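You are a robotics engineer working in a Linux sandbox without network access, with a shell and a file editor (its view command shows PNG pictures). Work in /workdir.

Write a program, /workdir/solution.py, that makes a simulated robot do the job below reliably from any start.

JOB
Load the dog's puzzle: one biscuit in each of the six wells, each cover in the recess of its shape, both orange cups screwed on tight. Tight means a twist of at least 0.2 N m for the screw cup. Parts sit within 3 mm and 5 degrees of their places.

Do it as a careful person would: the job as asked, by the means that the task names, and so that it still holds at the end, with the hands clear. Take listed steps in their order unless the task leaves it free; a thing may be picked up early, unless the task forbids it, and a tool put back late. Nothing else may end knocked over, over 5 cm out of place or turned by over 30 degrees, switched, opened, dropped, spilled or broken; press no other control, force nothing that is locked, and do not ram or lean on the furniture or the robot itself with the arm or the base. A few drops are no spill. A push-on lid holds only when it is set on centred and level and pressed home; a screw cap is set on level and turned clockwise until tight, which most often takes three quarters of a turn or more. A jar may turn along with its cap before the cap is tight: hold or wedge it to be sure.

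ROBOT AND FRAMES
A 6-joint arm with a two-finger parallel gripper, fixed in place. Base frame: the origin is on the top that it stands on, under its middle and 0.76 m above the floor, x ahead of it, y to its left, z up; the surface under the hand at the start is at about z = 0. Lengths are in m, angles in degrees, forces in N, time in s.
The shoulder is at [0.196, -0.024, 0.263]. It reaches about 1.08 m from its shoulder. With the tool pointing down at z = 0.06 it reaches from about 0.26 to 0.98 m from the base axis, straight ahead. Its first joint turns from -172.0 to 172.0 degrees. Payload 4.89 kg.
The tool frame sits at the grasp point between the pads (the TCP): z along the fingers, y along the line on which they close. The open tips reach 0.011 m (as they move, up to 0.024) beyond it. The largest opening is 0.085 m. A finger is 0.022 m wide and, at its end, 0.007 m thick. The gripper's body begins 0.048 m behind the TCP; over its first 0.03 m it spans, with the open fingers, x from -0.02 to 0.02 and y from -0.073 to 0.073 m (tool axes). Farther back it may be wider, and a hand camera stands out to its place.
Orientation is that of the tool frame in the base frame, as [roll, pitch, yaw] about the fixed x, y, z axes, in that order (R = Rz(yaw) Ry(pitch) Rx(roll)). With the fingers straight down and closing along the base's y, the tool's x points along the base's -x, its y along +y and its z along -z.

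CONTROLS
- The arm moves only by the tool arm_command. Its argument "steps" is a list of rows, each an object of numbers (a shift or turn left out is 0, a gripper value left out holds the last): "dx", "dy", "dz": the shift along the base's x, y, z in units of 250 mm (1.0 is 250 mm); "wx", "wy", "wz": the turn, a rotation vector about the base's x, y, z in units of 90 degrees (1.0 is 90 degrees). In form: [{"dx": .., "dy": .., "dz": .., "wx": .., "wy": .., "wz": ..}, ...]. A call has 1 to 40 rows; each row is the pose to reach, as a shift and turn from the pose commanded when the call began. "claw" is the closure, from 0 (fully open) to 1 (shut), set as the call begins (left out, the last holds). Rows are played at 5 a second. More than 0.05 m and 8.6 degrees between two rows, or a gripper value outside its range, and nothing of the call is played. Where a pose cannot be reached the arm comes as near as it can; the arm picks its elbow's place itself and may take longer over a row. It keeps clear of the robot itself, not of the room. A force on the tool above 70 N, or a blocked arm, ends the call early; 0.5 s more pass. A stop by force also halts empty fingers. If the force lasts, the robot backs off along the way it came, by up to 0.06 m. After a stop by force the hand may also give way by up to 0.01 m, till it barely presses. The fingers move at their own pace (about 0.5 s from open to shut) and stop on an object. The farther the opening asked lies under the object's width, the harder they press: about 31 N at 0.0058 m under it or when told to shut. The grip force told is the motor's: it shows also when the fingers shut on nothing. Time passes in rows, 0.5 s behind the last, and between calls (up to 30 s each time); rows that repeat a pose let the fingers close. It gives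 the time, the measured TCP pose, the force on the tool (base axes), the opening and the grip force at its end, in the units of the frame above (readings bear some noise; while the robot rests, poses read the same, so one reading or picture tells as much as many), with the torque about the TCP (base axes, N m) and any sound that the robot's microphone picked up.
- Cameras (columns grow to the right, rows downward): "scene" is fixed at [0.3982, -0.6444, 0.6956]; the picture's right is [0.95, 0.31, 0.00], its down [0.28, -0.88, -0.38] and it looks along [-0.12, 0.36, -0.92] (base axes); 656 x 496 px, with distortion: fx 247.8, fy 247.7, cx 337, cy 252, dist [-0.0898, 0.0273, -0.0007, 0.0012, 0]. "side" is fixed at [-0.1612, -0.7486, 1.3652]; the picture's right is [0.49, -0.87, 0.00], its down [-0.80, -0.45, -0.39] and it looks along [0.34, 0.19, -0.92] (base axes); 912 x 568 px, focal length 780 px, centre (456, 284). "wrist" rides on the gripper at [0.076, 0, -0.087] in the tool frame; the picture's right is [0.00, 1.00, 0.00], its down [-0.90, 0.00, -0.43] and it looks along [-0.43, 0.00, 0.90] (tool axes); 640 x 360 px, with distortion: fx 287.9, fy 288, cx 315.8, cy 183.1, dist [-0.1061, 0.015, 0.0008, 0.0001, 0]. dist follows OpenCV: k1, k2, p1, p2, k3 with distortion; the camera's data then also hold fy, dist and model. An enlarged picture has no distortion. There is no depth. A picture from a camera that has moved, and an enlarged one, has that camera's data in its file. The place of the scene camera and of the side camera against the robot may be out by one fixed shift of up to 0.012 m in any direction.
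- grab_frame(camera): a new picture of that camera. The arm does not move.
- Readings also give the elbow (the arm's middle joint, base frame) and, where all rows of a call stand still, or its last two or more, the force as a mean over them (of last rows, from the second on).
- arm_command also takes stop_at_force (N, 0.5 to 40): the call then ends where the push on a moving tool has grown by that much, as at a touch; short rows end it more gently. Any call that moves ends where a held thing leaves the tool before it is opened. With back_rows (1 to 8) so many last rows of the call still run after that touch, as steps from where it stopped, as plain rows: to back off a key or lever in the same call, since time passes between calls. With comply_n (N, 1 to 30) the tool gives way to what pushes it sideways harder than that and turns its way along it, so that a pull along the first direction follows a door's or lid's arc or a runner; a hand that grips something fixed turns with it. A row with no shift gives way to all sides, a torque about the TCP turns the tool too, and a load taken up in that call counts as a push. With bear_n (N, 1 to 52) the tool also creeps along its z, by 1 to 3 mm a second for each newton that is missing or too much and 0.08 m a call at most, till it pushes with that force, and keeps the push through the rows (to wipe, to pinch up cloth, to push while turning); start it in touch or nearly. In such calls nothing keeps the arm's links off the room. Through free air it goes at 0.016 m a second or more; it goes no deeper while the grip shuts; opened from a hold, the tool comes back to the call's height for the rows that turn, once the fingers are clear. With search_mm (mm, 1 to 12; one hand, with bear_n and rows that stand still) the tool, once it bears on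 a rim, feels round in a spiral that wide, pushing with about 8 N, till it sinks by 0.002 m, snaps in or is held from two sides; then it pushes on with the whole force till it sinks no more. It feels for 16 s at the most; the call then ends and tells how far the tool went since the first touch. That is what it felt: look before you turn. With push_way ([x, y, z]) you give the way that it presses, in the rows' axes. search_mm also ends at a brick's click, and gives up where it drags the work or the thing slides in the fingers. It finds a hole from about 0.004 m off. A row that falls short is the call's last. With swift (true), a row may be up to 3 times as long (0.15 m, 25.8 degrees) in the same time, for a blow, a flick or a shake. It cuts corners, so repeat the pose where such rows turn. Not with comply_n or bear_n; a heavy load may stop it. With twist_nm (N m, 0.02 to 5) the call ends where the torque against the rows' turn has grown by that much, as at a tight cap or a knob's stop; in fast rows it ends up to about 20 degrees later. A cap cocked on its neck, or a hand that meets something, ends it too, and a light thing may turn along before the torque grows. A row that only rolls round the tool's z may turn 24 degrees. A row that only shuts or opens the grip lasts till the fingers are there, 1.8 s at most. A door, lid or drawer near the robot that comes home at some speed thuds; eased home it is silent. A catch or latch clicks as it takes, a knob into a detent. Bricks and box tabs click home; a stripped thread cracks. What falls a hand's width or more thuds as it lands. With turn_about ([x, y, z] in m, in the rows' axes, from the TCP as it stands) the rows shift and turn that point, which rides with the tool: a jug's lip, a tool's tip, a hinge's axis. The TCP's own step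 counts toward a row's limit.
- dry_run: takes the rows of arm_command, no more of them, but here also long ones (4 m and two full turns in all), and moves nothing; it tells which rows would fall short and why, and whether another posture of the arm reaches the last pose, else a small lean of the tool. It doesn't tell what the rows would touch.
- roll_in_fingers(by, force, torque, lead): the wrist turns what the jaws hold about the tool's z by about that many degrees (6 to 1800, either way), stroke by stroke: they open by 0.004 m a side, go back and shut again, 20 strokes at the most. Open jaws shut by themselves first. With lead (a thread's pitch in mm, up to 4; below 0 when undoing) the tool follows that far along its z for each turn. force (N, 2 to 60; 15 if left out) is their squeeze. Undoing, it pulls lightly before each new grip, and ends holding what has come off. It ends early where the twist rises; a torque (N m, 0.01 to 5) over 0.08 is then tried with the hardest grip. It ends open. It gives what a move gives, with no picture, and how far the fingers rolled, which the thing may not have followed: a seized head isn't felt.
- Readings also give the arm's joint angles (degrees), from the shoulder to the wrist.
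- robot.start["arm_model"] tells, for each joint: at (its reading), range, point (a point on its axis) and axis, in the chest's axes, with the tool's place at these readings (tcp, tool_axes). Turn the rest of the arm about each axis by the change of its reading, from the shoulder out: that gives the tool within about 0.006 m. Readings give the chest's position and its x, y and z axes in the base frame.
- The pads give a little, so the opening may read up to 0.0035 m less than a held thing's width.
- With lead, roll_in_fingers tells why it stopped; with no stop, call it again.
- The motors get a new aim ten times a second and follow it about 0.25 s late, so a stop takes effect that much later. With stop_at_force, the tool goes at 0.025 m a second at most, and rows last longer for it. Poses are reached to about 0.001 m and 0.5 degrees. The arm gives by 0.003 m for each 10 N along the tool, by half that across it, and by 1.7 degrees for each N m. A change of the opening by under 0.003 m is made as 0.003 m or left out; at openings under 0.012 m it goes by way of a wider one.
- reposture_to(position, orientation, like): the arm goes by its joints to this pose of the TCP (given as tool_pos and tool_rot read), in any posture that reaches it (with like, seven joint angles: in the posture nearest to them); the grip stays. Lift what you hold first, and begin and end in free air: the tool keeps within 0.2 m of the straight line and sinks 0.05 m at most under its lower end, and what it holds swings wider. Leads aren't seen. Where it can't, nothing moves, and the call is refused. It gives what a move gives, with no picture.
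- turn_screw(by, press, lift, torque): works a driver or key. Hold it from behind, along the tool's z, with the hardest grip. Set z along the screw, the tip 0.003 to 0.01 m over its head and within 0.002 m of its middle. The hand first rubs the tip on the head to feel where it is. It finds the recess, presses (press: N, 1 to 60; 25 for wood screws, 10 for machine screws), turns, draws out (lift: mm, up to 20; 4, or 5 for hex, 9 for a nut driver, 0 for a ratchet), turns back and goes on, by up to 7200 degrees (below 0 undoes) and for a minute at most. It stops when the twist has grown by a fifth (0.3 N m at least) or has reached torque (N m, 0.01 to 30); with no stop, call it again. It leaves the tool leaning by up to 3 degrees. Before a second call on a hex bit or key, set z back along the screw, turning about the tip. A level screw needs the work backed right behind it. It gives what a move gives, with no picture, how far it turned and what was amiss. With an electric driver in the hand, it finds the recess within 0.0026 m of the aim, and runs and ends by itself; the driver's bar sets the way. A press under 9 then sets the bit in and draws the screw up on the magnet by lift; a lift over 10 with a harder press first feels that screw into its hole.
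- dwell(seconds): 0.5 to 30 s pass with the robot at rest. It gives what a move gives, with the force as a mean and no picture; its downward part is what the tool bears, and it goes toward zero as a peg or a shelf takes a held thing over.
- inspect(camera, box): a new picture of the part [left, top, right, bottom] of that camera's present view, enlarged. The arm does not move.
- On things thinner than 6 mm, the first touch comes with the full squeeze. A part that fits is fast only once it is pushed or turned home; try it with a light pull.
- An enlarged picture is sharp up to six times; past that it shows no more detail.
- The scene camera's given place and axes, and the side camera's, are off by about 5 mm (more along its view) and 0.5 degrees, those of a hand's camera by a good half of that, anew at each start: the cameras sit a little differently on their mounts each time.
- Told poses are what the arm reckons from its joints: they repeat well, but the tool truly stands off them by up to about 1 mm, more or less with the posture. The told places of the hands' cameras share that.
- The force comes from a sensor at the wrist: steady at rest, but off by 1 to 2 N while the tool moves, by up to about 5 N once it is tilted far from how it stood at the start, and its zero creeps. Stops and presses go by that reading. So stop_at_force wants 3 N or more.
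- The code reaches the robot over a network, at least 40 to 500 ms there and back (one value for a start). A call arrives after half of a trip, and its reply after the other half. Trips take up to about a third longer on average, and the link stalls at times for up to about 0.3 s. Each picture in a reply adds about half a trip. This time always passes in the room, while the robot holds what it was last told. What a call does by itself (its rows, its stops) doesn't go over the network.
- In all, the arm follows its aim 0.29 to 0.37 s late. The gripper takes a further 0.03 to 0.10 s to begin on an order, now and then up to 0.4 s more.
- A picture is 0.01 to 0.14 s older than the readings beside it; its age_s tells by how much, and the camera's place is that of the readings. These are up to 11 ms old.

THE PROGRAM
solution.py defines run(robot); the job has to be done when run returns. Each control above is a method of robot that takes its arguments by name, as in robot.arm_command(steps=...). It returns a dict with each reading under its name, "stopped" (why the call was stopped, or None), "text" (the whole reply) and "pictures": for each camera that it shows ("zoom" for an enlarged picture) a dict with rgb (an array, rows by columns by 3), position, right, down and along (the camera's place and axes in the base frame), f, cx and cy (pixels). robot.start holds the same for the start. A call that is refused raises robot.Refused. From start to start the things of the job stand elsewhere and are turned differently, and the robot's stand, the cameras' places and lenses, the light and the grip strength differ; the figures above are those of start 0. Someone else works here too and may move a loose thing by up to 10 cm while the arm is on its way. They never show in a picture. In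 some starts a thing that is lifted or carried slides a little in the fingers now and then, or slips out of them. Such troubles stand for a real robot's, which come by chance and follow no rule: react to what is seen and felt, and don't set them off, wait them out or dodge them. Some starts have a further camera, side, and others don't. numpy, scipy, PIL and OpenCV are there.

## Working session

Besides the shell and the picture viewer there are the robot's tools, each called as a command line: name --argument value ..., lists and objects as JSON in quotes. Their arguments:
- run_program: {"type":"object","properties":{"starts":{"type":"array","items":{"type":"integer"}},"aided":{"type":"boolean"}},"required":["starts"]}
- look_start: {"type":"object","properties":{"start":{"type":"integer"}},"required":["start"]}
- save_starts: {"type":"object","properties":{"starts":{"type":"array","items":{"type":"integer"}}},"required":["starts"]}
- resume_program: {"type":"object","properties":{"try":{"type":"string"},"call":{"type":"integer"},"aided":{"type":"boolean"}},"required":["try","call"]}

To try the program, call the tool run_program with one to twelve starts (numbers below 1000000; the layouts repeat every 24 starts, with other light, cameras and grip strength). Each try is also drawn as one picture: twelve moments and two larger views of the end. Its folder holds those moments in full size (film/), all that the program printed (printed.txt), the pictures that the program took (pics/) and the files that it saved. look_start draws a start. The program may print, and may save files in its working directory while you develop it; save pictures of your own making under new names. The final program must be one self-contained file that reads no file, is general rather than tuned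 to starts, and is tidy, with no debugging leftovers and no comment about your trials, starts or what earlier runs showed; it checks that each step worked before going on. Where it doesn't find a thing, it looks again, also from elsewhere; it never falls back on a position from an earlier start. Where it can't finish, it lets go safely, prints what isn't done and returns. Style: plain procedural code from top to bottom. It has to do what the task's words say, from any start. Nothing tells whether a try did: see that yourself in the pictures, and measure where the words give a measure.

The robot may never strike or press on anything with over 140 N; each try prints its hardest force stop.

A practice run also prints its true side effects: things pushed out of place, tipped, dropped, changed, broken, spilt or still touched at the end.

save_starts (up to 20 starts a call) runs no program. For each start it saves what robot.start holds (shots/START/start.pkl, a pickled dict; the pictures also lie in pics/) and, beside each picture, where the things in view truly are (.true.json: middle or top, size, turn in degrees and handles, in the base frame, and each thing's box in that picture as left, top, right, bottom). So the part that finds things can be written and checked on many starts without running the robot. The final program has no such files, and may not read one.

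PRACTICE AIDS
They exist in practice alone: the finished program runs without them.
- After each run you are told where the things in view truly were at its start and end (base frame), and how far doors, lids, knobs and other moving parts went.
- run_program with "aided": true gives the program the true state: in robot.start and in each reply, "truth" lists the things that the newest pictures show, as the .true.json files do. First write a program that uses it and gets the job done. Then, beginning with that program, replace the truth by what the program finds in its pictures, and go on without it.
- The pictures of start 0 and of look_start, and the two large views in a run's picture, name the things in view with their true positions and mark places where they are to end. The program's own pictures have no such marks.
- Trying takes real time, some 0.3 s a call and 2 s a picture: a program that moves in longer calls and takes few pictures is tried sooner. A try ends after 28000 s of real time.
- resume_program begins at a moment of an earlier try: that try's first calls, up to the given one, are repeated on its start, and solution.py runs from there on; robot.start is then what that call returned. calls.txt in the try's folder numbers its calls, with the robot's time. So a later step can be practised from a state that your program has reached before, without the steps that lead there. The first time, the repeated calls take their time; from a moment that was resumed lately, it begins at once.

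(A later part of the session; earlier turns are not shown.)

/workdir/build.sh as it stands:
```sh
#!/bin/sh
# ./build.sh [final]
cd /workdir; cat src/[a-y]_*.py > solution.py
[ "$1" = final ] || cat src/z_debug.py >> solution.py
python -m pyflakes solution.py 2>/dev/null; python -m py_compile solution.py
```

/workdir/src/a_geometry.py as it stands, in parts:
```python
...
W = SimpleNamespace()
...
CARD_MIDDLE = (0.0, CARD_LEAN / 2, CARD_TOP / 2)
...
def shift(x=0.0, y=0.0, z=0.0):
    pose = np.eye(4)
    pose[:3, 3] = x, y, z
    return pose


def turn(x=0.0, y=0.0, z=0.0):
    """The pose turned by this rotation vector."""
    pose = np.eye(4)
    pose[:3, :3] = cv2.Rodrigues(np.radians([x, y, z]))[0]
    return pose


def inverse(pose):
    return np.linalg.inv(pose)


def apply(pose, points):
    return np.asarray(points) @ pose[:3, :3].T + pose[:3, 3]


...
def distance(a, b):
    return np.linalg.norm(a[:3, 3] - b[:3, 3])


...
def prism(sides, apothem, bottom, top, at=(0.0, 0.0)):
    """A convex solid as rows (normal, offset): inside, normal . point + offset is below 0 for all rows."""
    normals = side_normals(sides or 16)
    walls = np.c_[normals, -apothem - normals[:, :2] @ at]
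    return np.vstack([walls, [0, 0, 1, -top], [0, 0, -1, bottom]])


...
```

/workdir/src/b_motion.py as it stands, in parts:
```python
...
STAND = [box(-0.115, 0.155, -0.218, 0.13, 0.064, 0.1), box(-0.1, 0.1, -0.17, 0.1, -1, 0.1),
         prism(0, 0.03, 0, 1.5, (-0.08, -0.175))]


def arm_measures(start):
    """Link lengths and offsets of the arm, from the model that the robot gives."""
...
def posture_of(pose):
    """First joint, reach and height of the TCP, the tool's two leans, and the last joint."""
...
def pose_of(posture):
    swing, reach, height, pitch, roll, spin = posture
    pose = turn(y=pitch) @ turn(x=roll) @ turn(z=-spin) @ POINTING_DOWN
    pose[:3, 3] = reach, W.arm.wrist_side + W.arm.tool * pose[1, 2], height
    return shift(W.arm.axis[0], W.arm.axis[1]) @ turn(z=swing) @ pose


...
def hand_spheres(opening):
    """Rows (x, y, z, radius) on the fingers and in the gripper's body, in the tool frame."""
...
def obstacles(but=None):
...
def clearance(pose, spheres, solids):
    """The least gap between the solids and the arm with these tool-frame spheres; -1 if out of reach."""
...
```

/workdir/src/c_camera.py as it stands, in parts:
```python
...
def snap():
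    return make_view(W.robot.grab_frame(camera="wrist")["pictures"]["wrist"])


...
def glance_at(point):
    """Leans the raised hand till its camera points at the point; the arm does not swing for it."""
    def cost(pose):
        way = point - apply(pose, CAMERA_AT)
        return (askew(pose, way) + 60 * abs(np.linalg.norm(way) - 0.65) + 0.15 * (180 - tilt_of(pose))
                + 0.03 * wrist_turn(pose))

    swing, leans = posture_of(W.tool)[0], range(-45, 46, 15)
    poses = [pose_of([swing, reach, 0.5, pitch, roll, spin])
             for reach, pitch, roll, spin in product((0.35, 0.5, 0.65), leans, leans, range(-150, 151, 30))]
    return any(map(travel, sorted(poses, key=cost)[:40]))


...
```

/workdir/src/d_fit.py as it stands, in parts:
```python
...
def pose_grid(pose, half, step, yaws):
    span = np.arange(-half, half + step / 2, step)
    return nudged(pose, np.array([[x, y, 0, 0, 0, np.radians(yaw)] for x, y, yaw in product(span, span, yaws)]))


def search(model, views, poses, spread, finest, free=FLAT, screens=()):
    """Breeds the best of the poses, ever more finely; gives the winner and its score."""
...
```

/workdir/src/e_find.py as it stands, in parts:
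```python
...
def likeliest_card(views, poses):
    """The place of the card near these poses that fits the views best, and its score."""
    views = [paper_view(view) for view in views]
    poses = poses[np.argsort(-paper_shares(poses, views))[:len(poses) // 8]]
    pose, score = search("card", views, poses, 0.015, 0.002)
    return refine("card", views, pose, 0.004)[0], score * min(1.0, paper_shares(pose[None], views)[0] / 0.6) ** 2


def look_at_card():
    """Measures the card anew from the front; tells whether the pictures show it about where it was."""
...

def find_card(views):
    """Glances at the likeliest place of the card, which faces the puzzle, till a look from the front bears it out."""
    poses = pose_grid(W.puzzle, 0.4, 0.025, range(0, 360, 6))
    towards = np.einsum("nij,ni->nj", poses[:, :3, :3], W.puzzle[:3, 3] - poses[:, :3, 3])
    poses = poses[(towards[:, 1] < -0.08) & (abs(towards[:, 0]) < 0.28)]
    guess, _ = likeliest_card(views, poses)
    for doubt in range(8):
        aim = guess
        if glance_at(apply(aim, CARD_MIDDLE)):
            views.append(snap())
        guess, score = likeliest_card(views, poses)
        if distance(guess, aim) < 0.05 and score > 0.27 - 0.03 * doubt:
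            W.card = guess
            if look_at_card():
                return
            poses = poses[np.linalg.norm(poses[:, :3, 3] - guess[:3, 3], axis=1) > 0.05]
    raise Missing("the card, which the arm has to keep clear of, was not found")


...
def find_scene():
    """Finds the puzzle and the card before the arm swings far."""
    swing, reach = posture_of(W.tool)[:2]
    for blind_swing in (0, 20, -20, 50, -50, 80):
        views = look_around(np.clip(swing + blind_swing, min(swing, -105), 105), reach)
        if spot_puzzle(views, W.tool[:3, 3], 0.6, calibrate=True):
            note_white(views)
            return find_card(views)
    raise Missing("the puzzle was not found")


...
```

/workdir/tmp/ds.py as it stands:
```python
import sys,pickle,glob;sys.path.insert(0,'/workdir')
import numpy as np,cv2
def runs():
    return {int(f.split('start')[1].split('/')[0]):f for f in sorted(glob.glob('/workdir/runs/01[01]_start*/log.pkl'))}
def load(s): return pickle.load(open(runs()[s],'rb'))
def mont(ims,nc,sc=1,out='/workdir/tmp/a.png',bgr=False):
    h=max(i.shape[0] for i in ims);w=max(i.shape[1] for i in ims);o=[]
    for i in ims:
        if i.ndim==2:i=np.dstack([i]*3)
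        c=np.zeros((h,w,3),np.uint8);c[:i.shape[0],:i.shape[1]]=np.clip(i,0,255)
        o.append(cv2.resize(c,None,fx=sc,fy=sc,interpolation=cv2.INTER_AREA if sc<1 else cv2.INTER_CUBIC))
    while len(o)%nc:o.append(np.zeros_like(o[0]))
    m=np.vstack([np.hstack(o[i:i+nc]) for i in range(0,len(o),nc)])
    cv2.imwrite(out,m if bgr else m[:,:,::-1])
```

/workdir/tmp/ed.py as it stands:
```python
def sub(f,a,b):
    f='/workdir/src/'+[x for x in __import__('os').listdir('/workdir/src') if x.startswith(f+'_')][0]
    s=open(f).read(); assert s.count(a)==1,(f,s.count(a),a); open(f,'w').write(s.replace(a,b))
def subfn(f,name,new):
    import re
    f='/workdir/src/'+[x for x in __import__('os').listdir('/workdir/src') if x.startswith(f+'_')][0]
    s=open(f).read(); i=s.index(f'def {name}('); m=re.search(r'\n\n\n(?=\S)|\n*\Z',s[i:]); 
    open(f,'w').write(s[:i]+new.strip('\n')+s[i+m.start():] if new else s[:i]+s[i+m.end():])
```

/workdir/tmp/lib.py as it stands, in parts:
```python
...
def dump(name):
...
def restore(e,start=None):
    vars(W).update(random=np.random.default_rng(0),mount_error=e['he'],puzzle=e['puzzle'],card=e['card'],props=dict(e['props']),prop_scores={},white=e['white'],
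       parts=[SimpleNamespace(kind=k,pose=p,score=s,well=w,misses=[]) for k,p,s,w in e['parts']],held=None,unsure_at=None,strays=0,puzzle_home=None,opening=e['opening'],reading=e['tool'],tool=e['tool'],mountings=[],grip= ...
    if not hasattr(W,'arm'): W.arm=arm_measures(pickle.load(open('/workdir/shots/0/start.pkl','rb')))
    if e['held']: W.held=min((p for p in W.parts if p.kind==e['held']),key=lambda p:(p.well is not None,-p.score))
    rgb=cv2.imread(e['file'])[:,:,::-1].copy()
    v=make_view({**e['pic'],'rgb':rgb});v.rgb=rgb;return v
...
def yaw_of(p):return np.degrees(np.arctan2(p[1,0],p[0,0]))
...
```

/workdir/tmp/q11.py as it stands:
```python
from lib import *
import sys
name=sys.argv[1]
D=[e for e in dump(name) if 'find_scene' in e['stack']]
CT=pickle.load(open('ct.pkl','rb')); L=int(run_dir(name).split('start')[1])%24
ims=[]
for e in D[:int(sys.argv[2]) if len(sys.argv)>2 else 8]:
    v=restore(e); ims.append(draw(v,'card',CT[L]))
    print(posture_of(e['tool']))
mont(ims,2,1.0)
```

```bash
cd /workdir/tmp; cat > q14.py <<'E'
from lib import *
import re,sys
CT=pickle.load(open('ct.pkl','rb'))
for d in sorted(glob.glob(f'/workdir/runs/{sys.argv[1]}*')):
    L=int(d.split('start')[1])%24; out=[]
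    for l in open(d+'/log.txt'):
        m=re.search(r'likeliest_card \(<(\S+) (\S+) \S+ y(\S+) t\S+>,(\S+)\)',l)
        if m:
            x,y,a,s=map(float,m.groups()); r=inverse(CT[L])@shift(x/1e3,y/1e3)@turn(z=a)
            out.append(f'[{r[0,3]*1e3:.0f} {r[1,3]*1e3:.0f} {yaw_of(r):.1f} s{s:.2f}]')
    print(L,os.path.basename(d),*out)
E
python q14.py 037; cat ../runs/037_start148/log.txt; python q11.py 037_start148 7 >/dev/null
```

```text
17 037_start113 [-151 -4 0.8 s0.40] [1 5 0.7 s0.52] [1 5 0.7 s0.66] [2 2 0.7 s0.76]
20 037_start116 [-6 -4 0.4 s0.43] [2 -2 1.0 s0.53] [-1 2 0.2 s0.76]
2 037_start122 [-1 -6 0.2 s0.49] [4 -3 1.3 s0.68] [3 1 0.3 s0.75]
4 037_start148 [6 -17 87.7 s0.15] [10 6 0.7 s0.27] [9 6 0.8 s0.30] [1 5 0.5 s0.71]
5 037_start149 [-153 -2 -0.5 s0.24] [-153 -2 -0.5 s0.24] [-153 -2 -0.5 s0.24] [-153 -2 -0.5 s0.24] [-1 2 -0.2 s0.69]
6 037_start150 [1 -3 0.7 s0.67] [1 -2 0.5 s0.69] [1 -0 0.6 s0.64]
13 037_start157 [-2 2 -0.2 s0.42] [-2 2 -0.2 s0.43] [-4 0 -0.2 s0.55]
16 037_start160 [-1 1 0.3 s0.40] [-1 1 0.1 s0.39] [-1 -2 -0.1 s0.56]
22 037_start166 [-129 -5 0.3 s0.47] [-4 0 0.7 s0.47] [-2 -1 0.7 s0.54] [-0 -1 0.4 s0.77]
4 037_start172 [28 -16 89.3 s0.23] [5 3 0.3 s0.31] [1 0 0.5 s0.70]
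5 037_start173 [105 -2 -0.7 s0.19] [5 4 -0.3 s0.62] [4 4 -0.2 s0.68] [-1 3 -0.3 s0.79]
10 037_start178 [-16 5 -0.7 s0.21] [4 4 -0.7 s0.23] [3 -4 -0.1 s0.25] [0 -4 -0.2 s0.47]
 [0s #0] find_scene
  search puzzle sketch (v3,v5,v7,v9) (<512.5 -340.1 0.0 y0.8 t0.0>,0.457)
  search puzzle (v3,v5,v7,v9) (<507.3 -343.0 0.0 y1.6 t0.0>,0.2546)
  search puzzle (v3,v5,v7,v9) (<507.7 -343.6 0.0 y-179.0 t0.0>,0.5127)
  refine puzzle (<509.2 -346.5 0.0 y-179.0 t0.0>,0.7686)
   search card (v3,v5,v7,v9) (<461.2 -120.2 0.0 y81.0 t0.0>,0.2264)
   refine card (<454.3 -120.3 0.0 y80.7 t0.0>,0.2593)
  likeliest_card (<454.3 -120.3 0.0 y80.7 t0.0>,0.1536)
  glance_at True [ -2.4   0.5   0.5  15.  -15.  150. ]
   search card (v3,v5,v7,v9,v12) (<460.2 -99.2 0.0 y-5.6 t0.0>,0.2695)
   refine card (<460.5 -97.7 0.0 y-6.3 t0.0>,0.3088)
  likeliest_card (<460.5 -97.7 0.0 y-6.3 t0.0>,0.2695)
  glance_at True [ -2.3   0.3   0.5 -15.  -15.  150. ]
   search card (v3,v5,v7,v9,v12,v15) (<460.3 -99.2 0.0 y-5.5 t0.0>,0.2981)
   refine card (<459.9 -98.1 0.0 y-6.2 t0.0>,0.3)
  likeliest_card (<459.9 -98.1 0.0 y-6.2 t0.0>,0.2981)
  [32s #15] look_at_card
   look_at True [-40.5   0.5   0.4  30.7  14.1  48.9]
   look_at True [-54.1   0.2   0.4   2.2  21.1  38.8]
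    search card (v18,v21) (<451.6 -97.5 0.0 y-6.5 t0.0>,0.7137)
    refine card (<452.2 -97.6 0.0 y-6.5 t0.0>,0.8333)
   likeliest_card (<452.2 -97.6 0.0 y-6.5 t0.0>,0.7137)
   -> look_at_card True
 END robot 45.5 real 58 cpu 7 calls 22 pics 9
```

View /workdir/tmp/a.png

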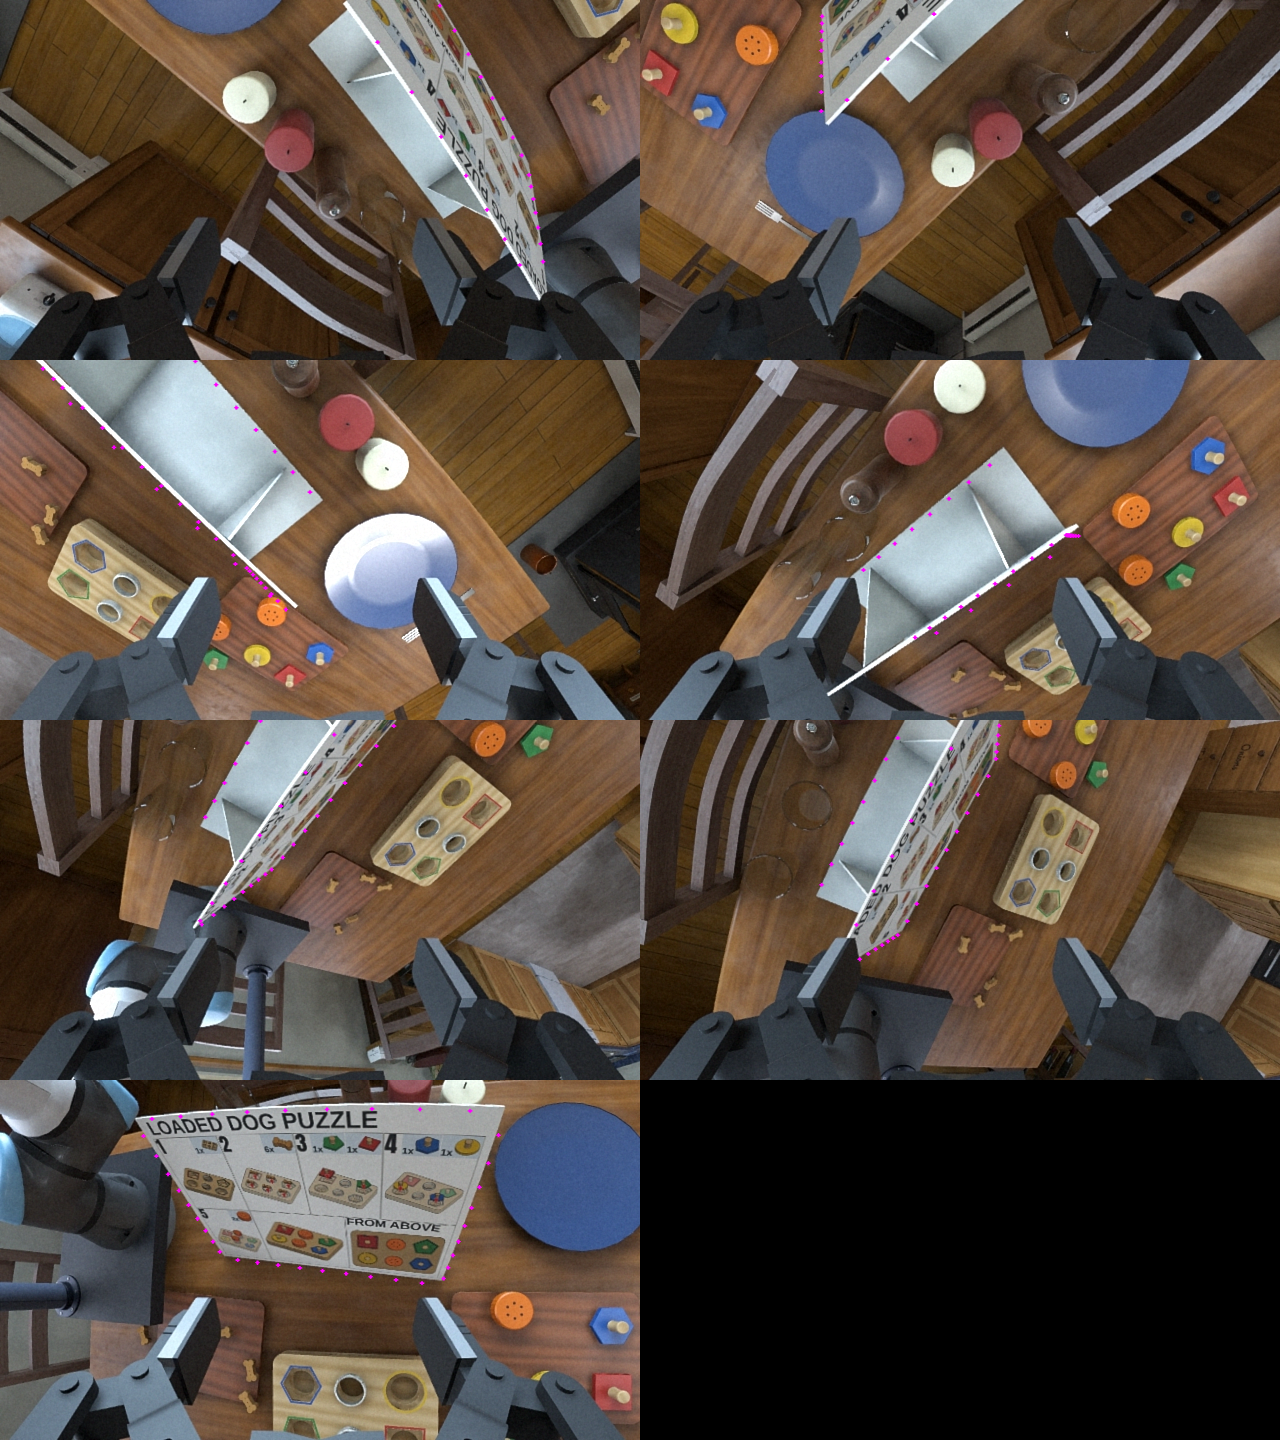

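```bash
cd /workdir/tmp; cat ../runs/037_start149/log.txt | cut -c1-200; grep -h "glance_at\|END" ../runs/037*/log.txt
```

```text
 [0s #0] find_scene
  search puzzle sketch (v3,v5,v7,v9) (<254.2 -508.0 0.0 y154.2 t0.0>,0.6947)
  search puzzle (v3,v5,v7,v9) (<260.2 -509.8 0.0 y154.7 t0.0>,0.336)
  search puzzle (v3,v5,v7,v9) (<260.2 -508.7 0.0 y-24.0 t0.0>,0.1345)
  refine puzzle (<255.1 -508.0 0.0 y154.8 t0.0>,0.9661)
   search card (v3,v5,v7,v9) (<527.8 -318.5 0.0 y-94.8 t0.0>,0.4825)
   refine card (<525.1 -318.4 0.0 y-93.5 t0.0>,0.3636)
  likeliest_card (<525.1 -318.4 0.0 y-93.5 t0.0>,0.2373)
  glance_at False [-111.7    0.5    0.4    0.1   -0.   135.1]
   search card (v3,v5,v7,v9) (<527.9 -319.2 0.0 y-94.7 t0.0>,0.4818)
   refine card (<525.1 -318.4 0.0 y-93.5 t0.0>,0.3636)
  likeliest_card (<525.1 -318.4 0.0 y-93.5 t0.0>,0.238)
  glance_at False [-111.7    0.5    0.4    0.1   -0.   135.1]
   search card (v3,v5,v7,v9) (<528.0 -318.7 0.0 y-94.8 t0.0>,0.4835)
   refine card (<525.1 -318.4 0.0 y-93.5 t0.0>,0.3636)
  likeliest_card (<525.1 -318.4 0.0 y-93.5 t0.0>,0.2384)
  glance_at False [-111.7    0.5    0.4    0.1   -0.   135.1]
   search card (v3,v5,v7,v9) (<528.0 -318.0 0.0 y-94.7 t0.0>,0.4834)
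   refine card (<525.1 -318.4 0.0 y-93.5 t0.0>,0.3636)
  likeliest_card (<525.1 -318.4 0.0 y-93.5 t0.0>,0.2366)
  [16s #9] look_at_card
   look_at True [-59.7   0.5   0.4  -6.2  20.3 122.3]
   look_at True [-49.4   0.5   0.4 -28.7   9.1 133.8]
    search card (v12,v15) (<520.6 -469.2 0.0 y-93.4 t0.0>,0.6877)
    refine card (<521.1 -469.8 0.0 y-93.2 t0.0>,0.7912)
   likeliest_card (<521.1 -469.8 0.0 y-93.2 t0.0>,0.6877)
   -> look_at_card True
 END robot 34.9 real 53 cpu 7 calls 16 pics 7
  glance_at True [-58.2   0.3   0.5  30.   45.   90. ]
  glance_at True [-58.2   0.5   0.5  30.   45.   90. ]
 END robot 44.4 real 66 cpu 7 calls 22 pics 9
  glance_at True [-101.6    0.3    0.5   30.    30.   150. ]
 END robot 40.7 real 62 cpu 6 calls 19 pics 8
  glance_at True [-14.4   0.7   0.5 -15.  -30.   90. ]
 END robot 43.5 real 56 cpu 7 calls 19 pics 8
  glance_at True [ -2.4   0.5   0.5  15.  -15.  150. ]
  glance_at True [ -2.3   0.3   0.5 -15.  -15.  150. ]
 END robot 45.5 real 58 cpu 7 calls 22 pics 9
  glance_at False [-111.7    0.5    0.4    0.1   -0.   135.1]
  glance_at False [-111.7    0.5    0.4    0.1   -0.   135.1]
  glance_at False [-111.7    0.5    0.4    0.1   -0.   135.1]
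 END robot 34.9 real 53 cpu 7 calls 16 pics 7
  glance_at True [-24.1   0.5   0.5  30.   30.  120. ]
 END robot 35.8 real 55 cpu 6 calls 19 pics 8
  glance_at True [-21.1   0.5   0.5  15.   -0.  120. ]
 END robot 35.2 real 54 cpu 7 calls 19 pics 8
  glance_at True [-10.9   0.5   0.5  15.    0.2  90. ]
 END robot 34.5 real 56 cpu 6 calls 19 pics 8
  glance_at True [-49.9   0.3   0.5  30.   15.  150. ]
  glance_at True [-50.    0.3   0.5  30.   30.  150. ]
 END robot 39.0 real 60 cpu 7 calls 22 pics 9
  glance_at True [ -2.1   0.5   0.5  15.  -15.  120. ]
 END robot 37.2 real 57 cpu 6 calls 19 pics 8
  glance_at True [-111.1    0.7    0.5   30.    45.   150. ]
  glance_at True [-111.2    0.7    0.5   30.    45.   150. ]
 END robot 38.8 real 58 cpu 7 calls 22 pics 9
  glance_at True [-10.3   0.5   0.5  30.  -15.  -30. ]
  glance_at True [-10.2   0.5   0.5  30.  -15.  -30. ]
 END robot 43.4 real 64 cpu 7 calls 22 pics 9
```

```bash
cd /workdir/tmp; cat > e2.py <<'E'
from ed import *
subfn('e','find_card','''
def find_card(views):
    """Glances at the likeliest place of the card, which faces the puzzle, till a look from the front bears it out."""
    poses = pose_grid(W.puzzle, 0.4, 0.025, range(0, 360, 6))
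    towards = np.einsum("nij,ni->nj", poses[:, :3, :3], W.puzzle[:3, 3] - poses[:, :3, 3])
    poses = poses[(towards[:, 1] < -0.08) & (abs(towards[:, 0]) < 0.28)]
    W.card, _ = likeliest_card(views, poses)
    for looks in range(8):
        guess = W.card
        if glance_at(apply(guess, CARD_MIDDLE)):
            views.append(snap())
        W.card, score = likeliest_card(views, poses)
        if distance(guess, W.card) < 0.05 and score > 0.27 - 0.03 * looks and look_at_card():
            return
    print("The card does not show plainly; the arm keeps clear of its likeliest place.")
''')
sub('c',"swing, leans = posture_of(W.tool)[0], range(-45, 46, 15)","swing, leans = max(posture_of(W.tool)[0], LEAST_SWING), range(-45, 46, 15)")
sub('c','''the arm does not swing for it."""''','''the arm hardly swings for it."""''')
sub('b',"         prism(0, 0.03, 0, 1.5, (-0.08, -0.175))]\n","         prism(0, 0.03, 0, 1.5, (-0.08, -0.175))]\n# Turned farther than this, the arm comes close to the stand's pole.\nLEAST_SWING = -105\n")
sub('e',"min(swing, -105), 105)","LEAST_SWING, 105)")
E
python e2.py; cat > q15.py <<'E'
from lib import *
D=dump('037_start149'); e=D[4]; restore(e); W.puzzle=D[5]['puzzle']; W.card=D[5]['card']
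for sw in (-111.7,-108,-105,-102,-100):
    print(sw,[round(clearance(pose_of([sw,r,0.5,30,30,150]),hand_spheres(0.085),obstacles()),3) for r in (0.35,0.5,0.65)], round(clearance(pose_of([sw,.5,0.4,0,0,150]),hand_spheres(0.085),obstacles()),3))
K=pickle.load(open('kb.pkl','rb'))
print(sorted(round(np.linalg.norm((k['F'][0]['tool']-k['puzzle'])[:2,3]),2) for k in K))
print(sorted(round(posture_of(k['F'][0]['tool'])[0]) for k in K))
E
python q15.py
```

```text
-111.7 [np.float64(-0.008), np.float64(-0.009), -1.0] -0.008
-108 [np.float64(0.007), np.float64(0.005), -1.0] 0.006
-105 [np.float64(0.018), np.float64(0.015), -1.0] 0.017
-102 [np.float64(0.027), np.float64(0.025), -1.0] 0.027
-100 [np.float64(0.034), np.float64(0.032), -1.0] 0.033
[np.float64(0.02), np.float64(0.03), np.float64(0.09), np.float64(0.09), np.float64(0.1), np.float64(0.1), np.float64(0.1), np.float64(0.12), np.float64(0.12), np.float64(0.13), np.float64(0.14), np.float64(0.14), np.float64(0.14), np.float64(0.15), np.float64(0.16), np.float64(0.17), np.float64(0.18), np.float64(0.18), np.float64(0.18), np.float64(0.19), np.float64(0.19), np.float64(0.19), np.float64(0.2), np.float64(0.2), np.float64(0.22), np.float64(0.23), np.float64(0.24), np.float64(0.24), np.float64(0.26), np.float64(0.26), np.float64(0.27), np.float64(0.27), np.float64(0.27), np.float64(0.28), np.float64(0.28), np.float64(0.29), np.float64(0.3), np.float64(0.3), np.float64(0.31), np.float64(0.31), np.float64(0.32), np.float64(0.33), np.float64(0.34), np.float64(0.35), np.float64(0.36), np.float64(0.37), np.float64(0.37), np.float64(0.38), np.float64(0.4), np.float64(0.4), np.float64(0.41), np.float64(0.41), np.float64(0.41), np.float64(0.42), np.float64(0.42), np.float64(0.43), np.float64(0.44), np.float64(0.44), np.float64(0.44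), np.float64(0.44), np.float64(0.45), np.float64(0.45), np.float64(0.46), np.float64(0.46), np.float64(0.47), np.float64(0.48), np.float64(0.48), np.float64(0.48), np.float64(0.5), np.float64(0.52)]
[-112, -111, -102, -102, -93, -92, -85, -74, -74, -70, -62, -58, -56, -55, -55, -54, -52, -51, -51, -50, -48, -44, -38, -37, -37, -37, -37, -36, -35, -35, -35, -29, -28, -26, -24, -24, -22, -21, -20, -18, -14, -14, -12, -12, -12, -11, -11, -10, -10, -9, -8, -7, -5, -5, -3, -3, -2, -2, -2, 5, 7, 11, 32, 33, 33, 34, 34, 34, 35, 38]
```

```bash
cd /workdir/tmp; cat > e3.py <<'E'
from ed import *
subfn('e','find_card','''
def find_card(views):
    """Glances at the likeliest place of the card, which faces the puzzle, till a look from the front bears it out."""
    poses = pose_grid(W.puzzle, 0.4, 0.025, range(0, 360, 6))
    towards = np.einsum("nij,ni->nj", poses[:, :3, :3], W.puzzle[:3, 3] - poses[:, :3, 3])
    poses = poses[(towards[:, 1] < -0.08) & (abs(towards[:, 0]) < 0.28)]
    W.card, _ = likeliest_card(views, poses)
    for looks in range(8):
        guess, W.card = W.card, None
        if glance_at(apply(guess, CARD_MIDDLE)):
            views.append(snap())
        W.card, score = likeliest_card(views, poses)
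        if distance(guess, W.card) < 0.05 and score > 0.27 - 0.03 * looks and look_at_card():
            return
    print("The card does not show plainly; the arm keeps clear of its likeliest place.")
''')
E
python e3.py; cd ..; ./build.sh
```

```text
(no output)
```

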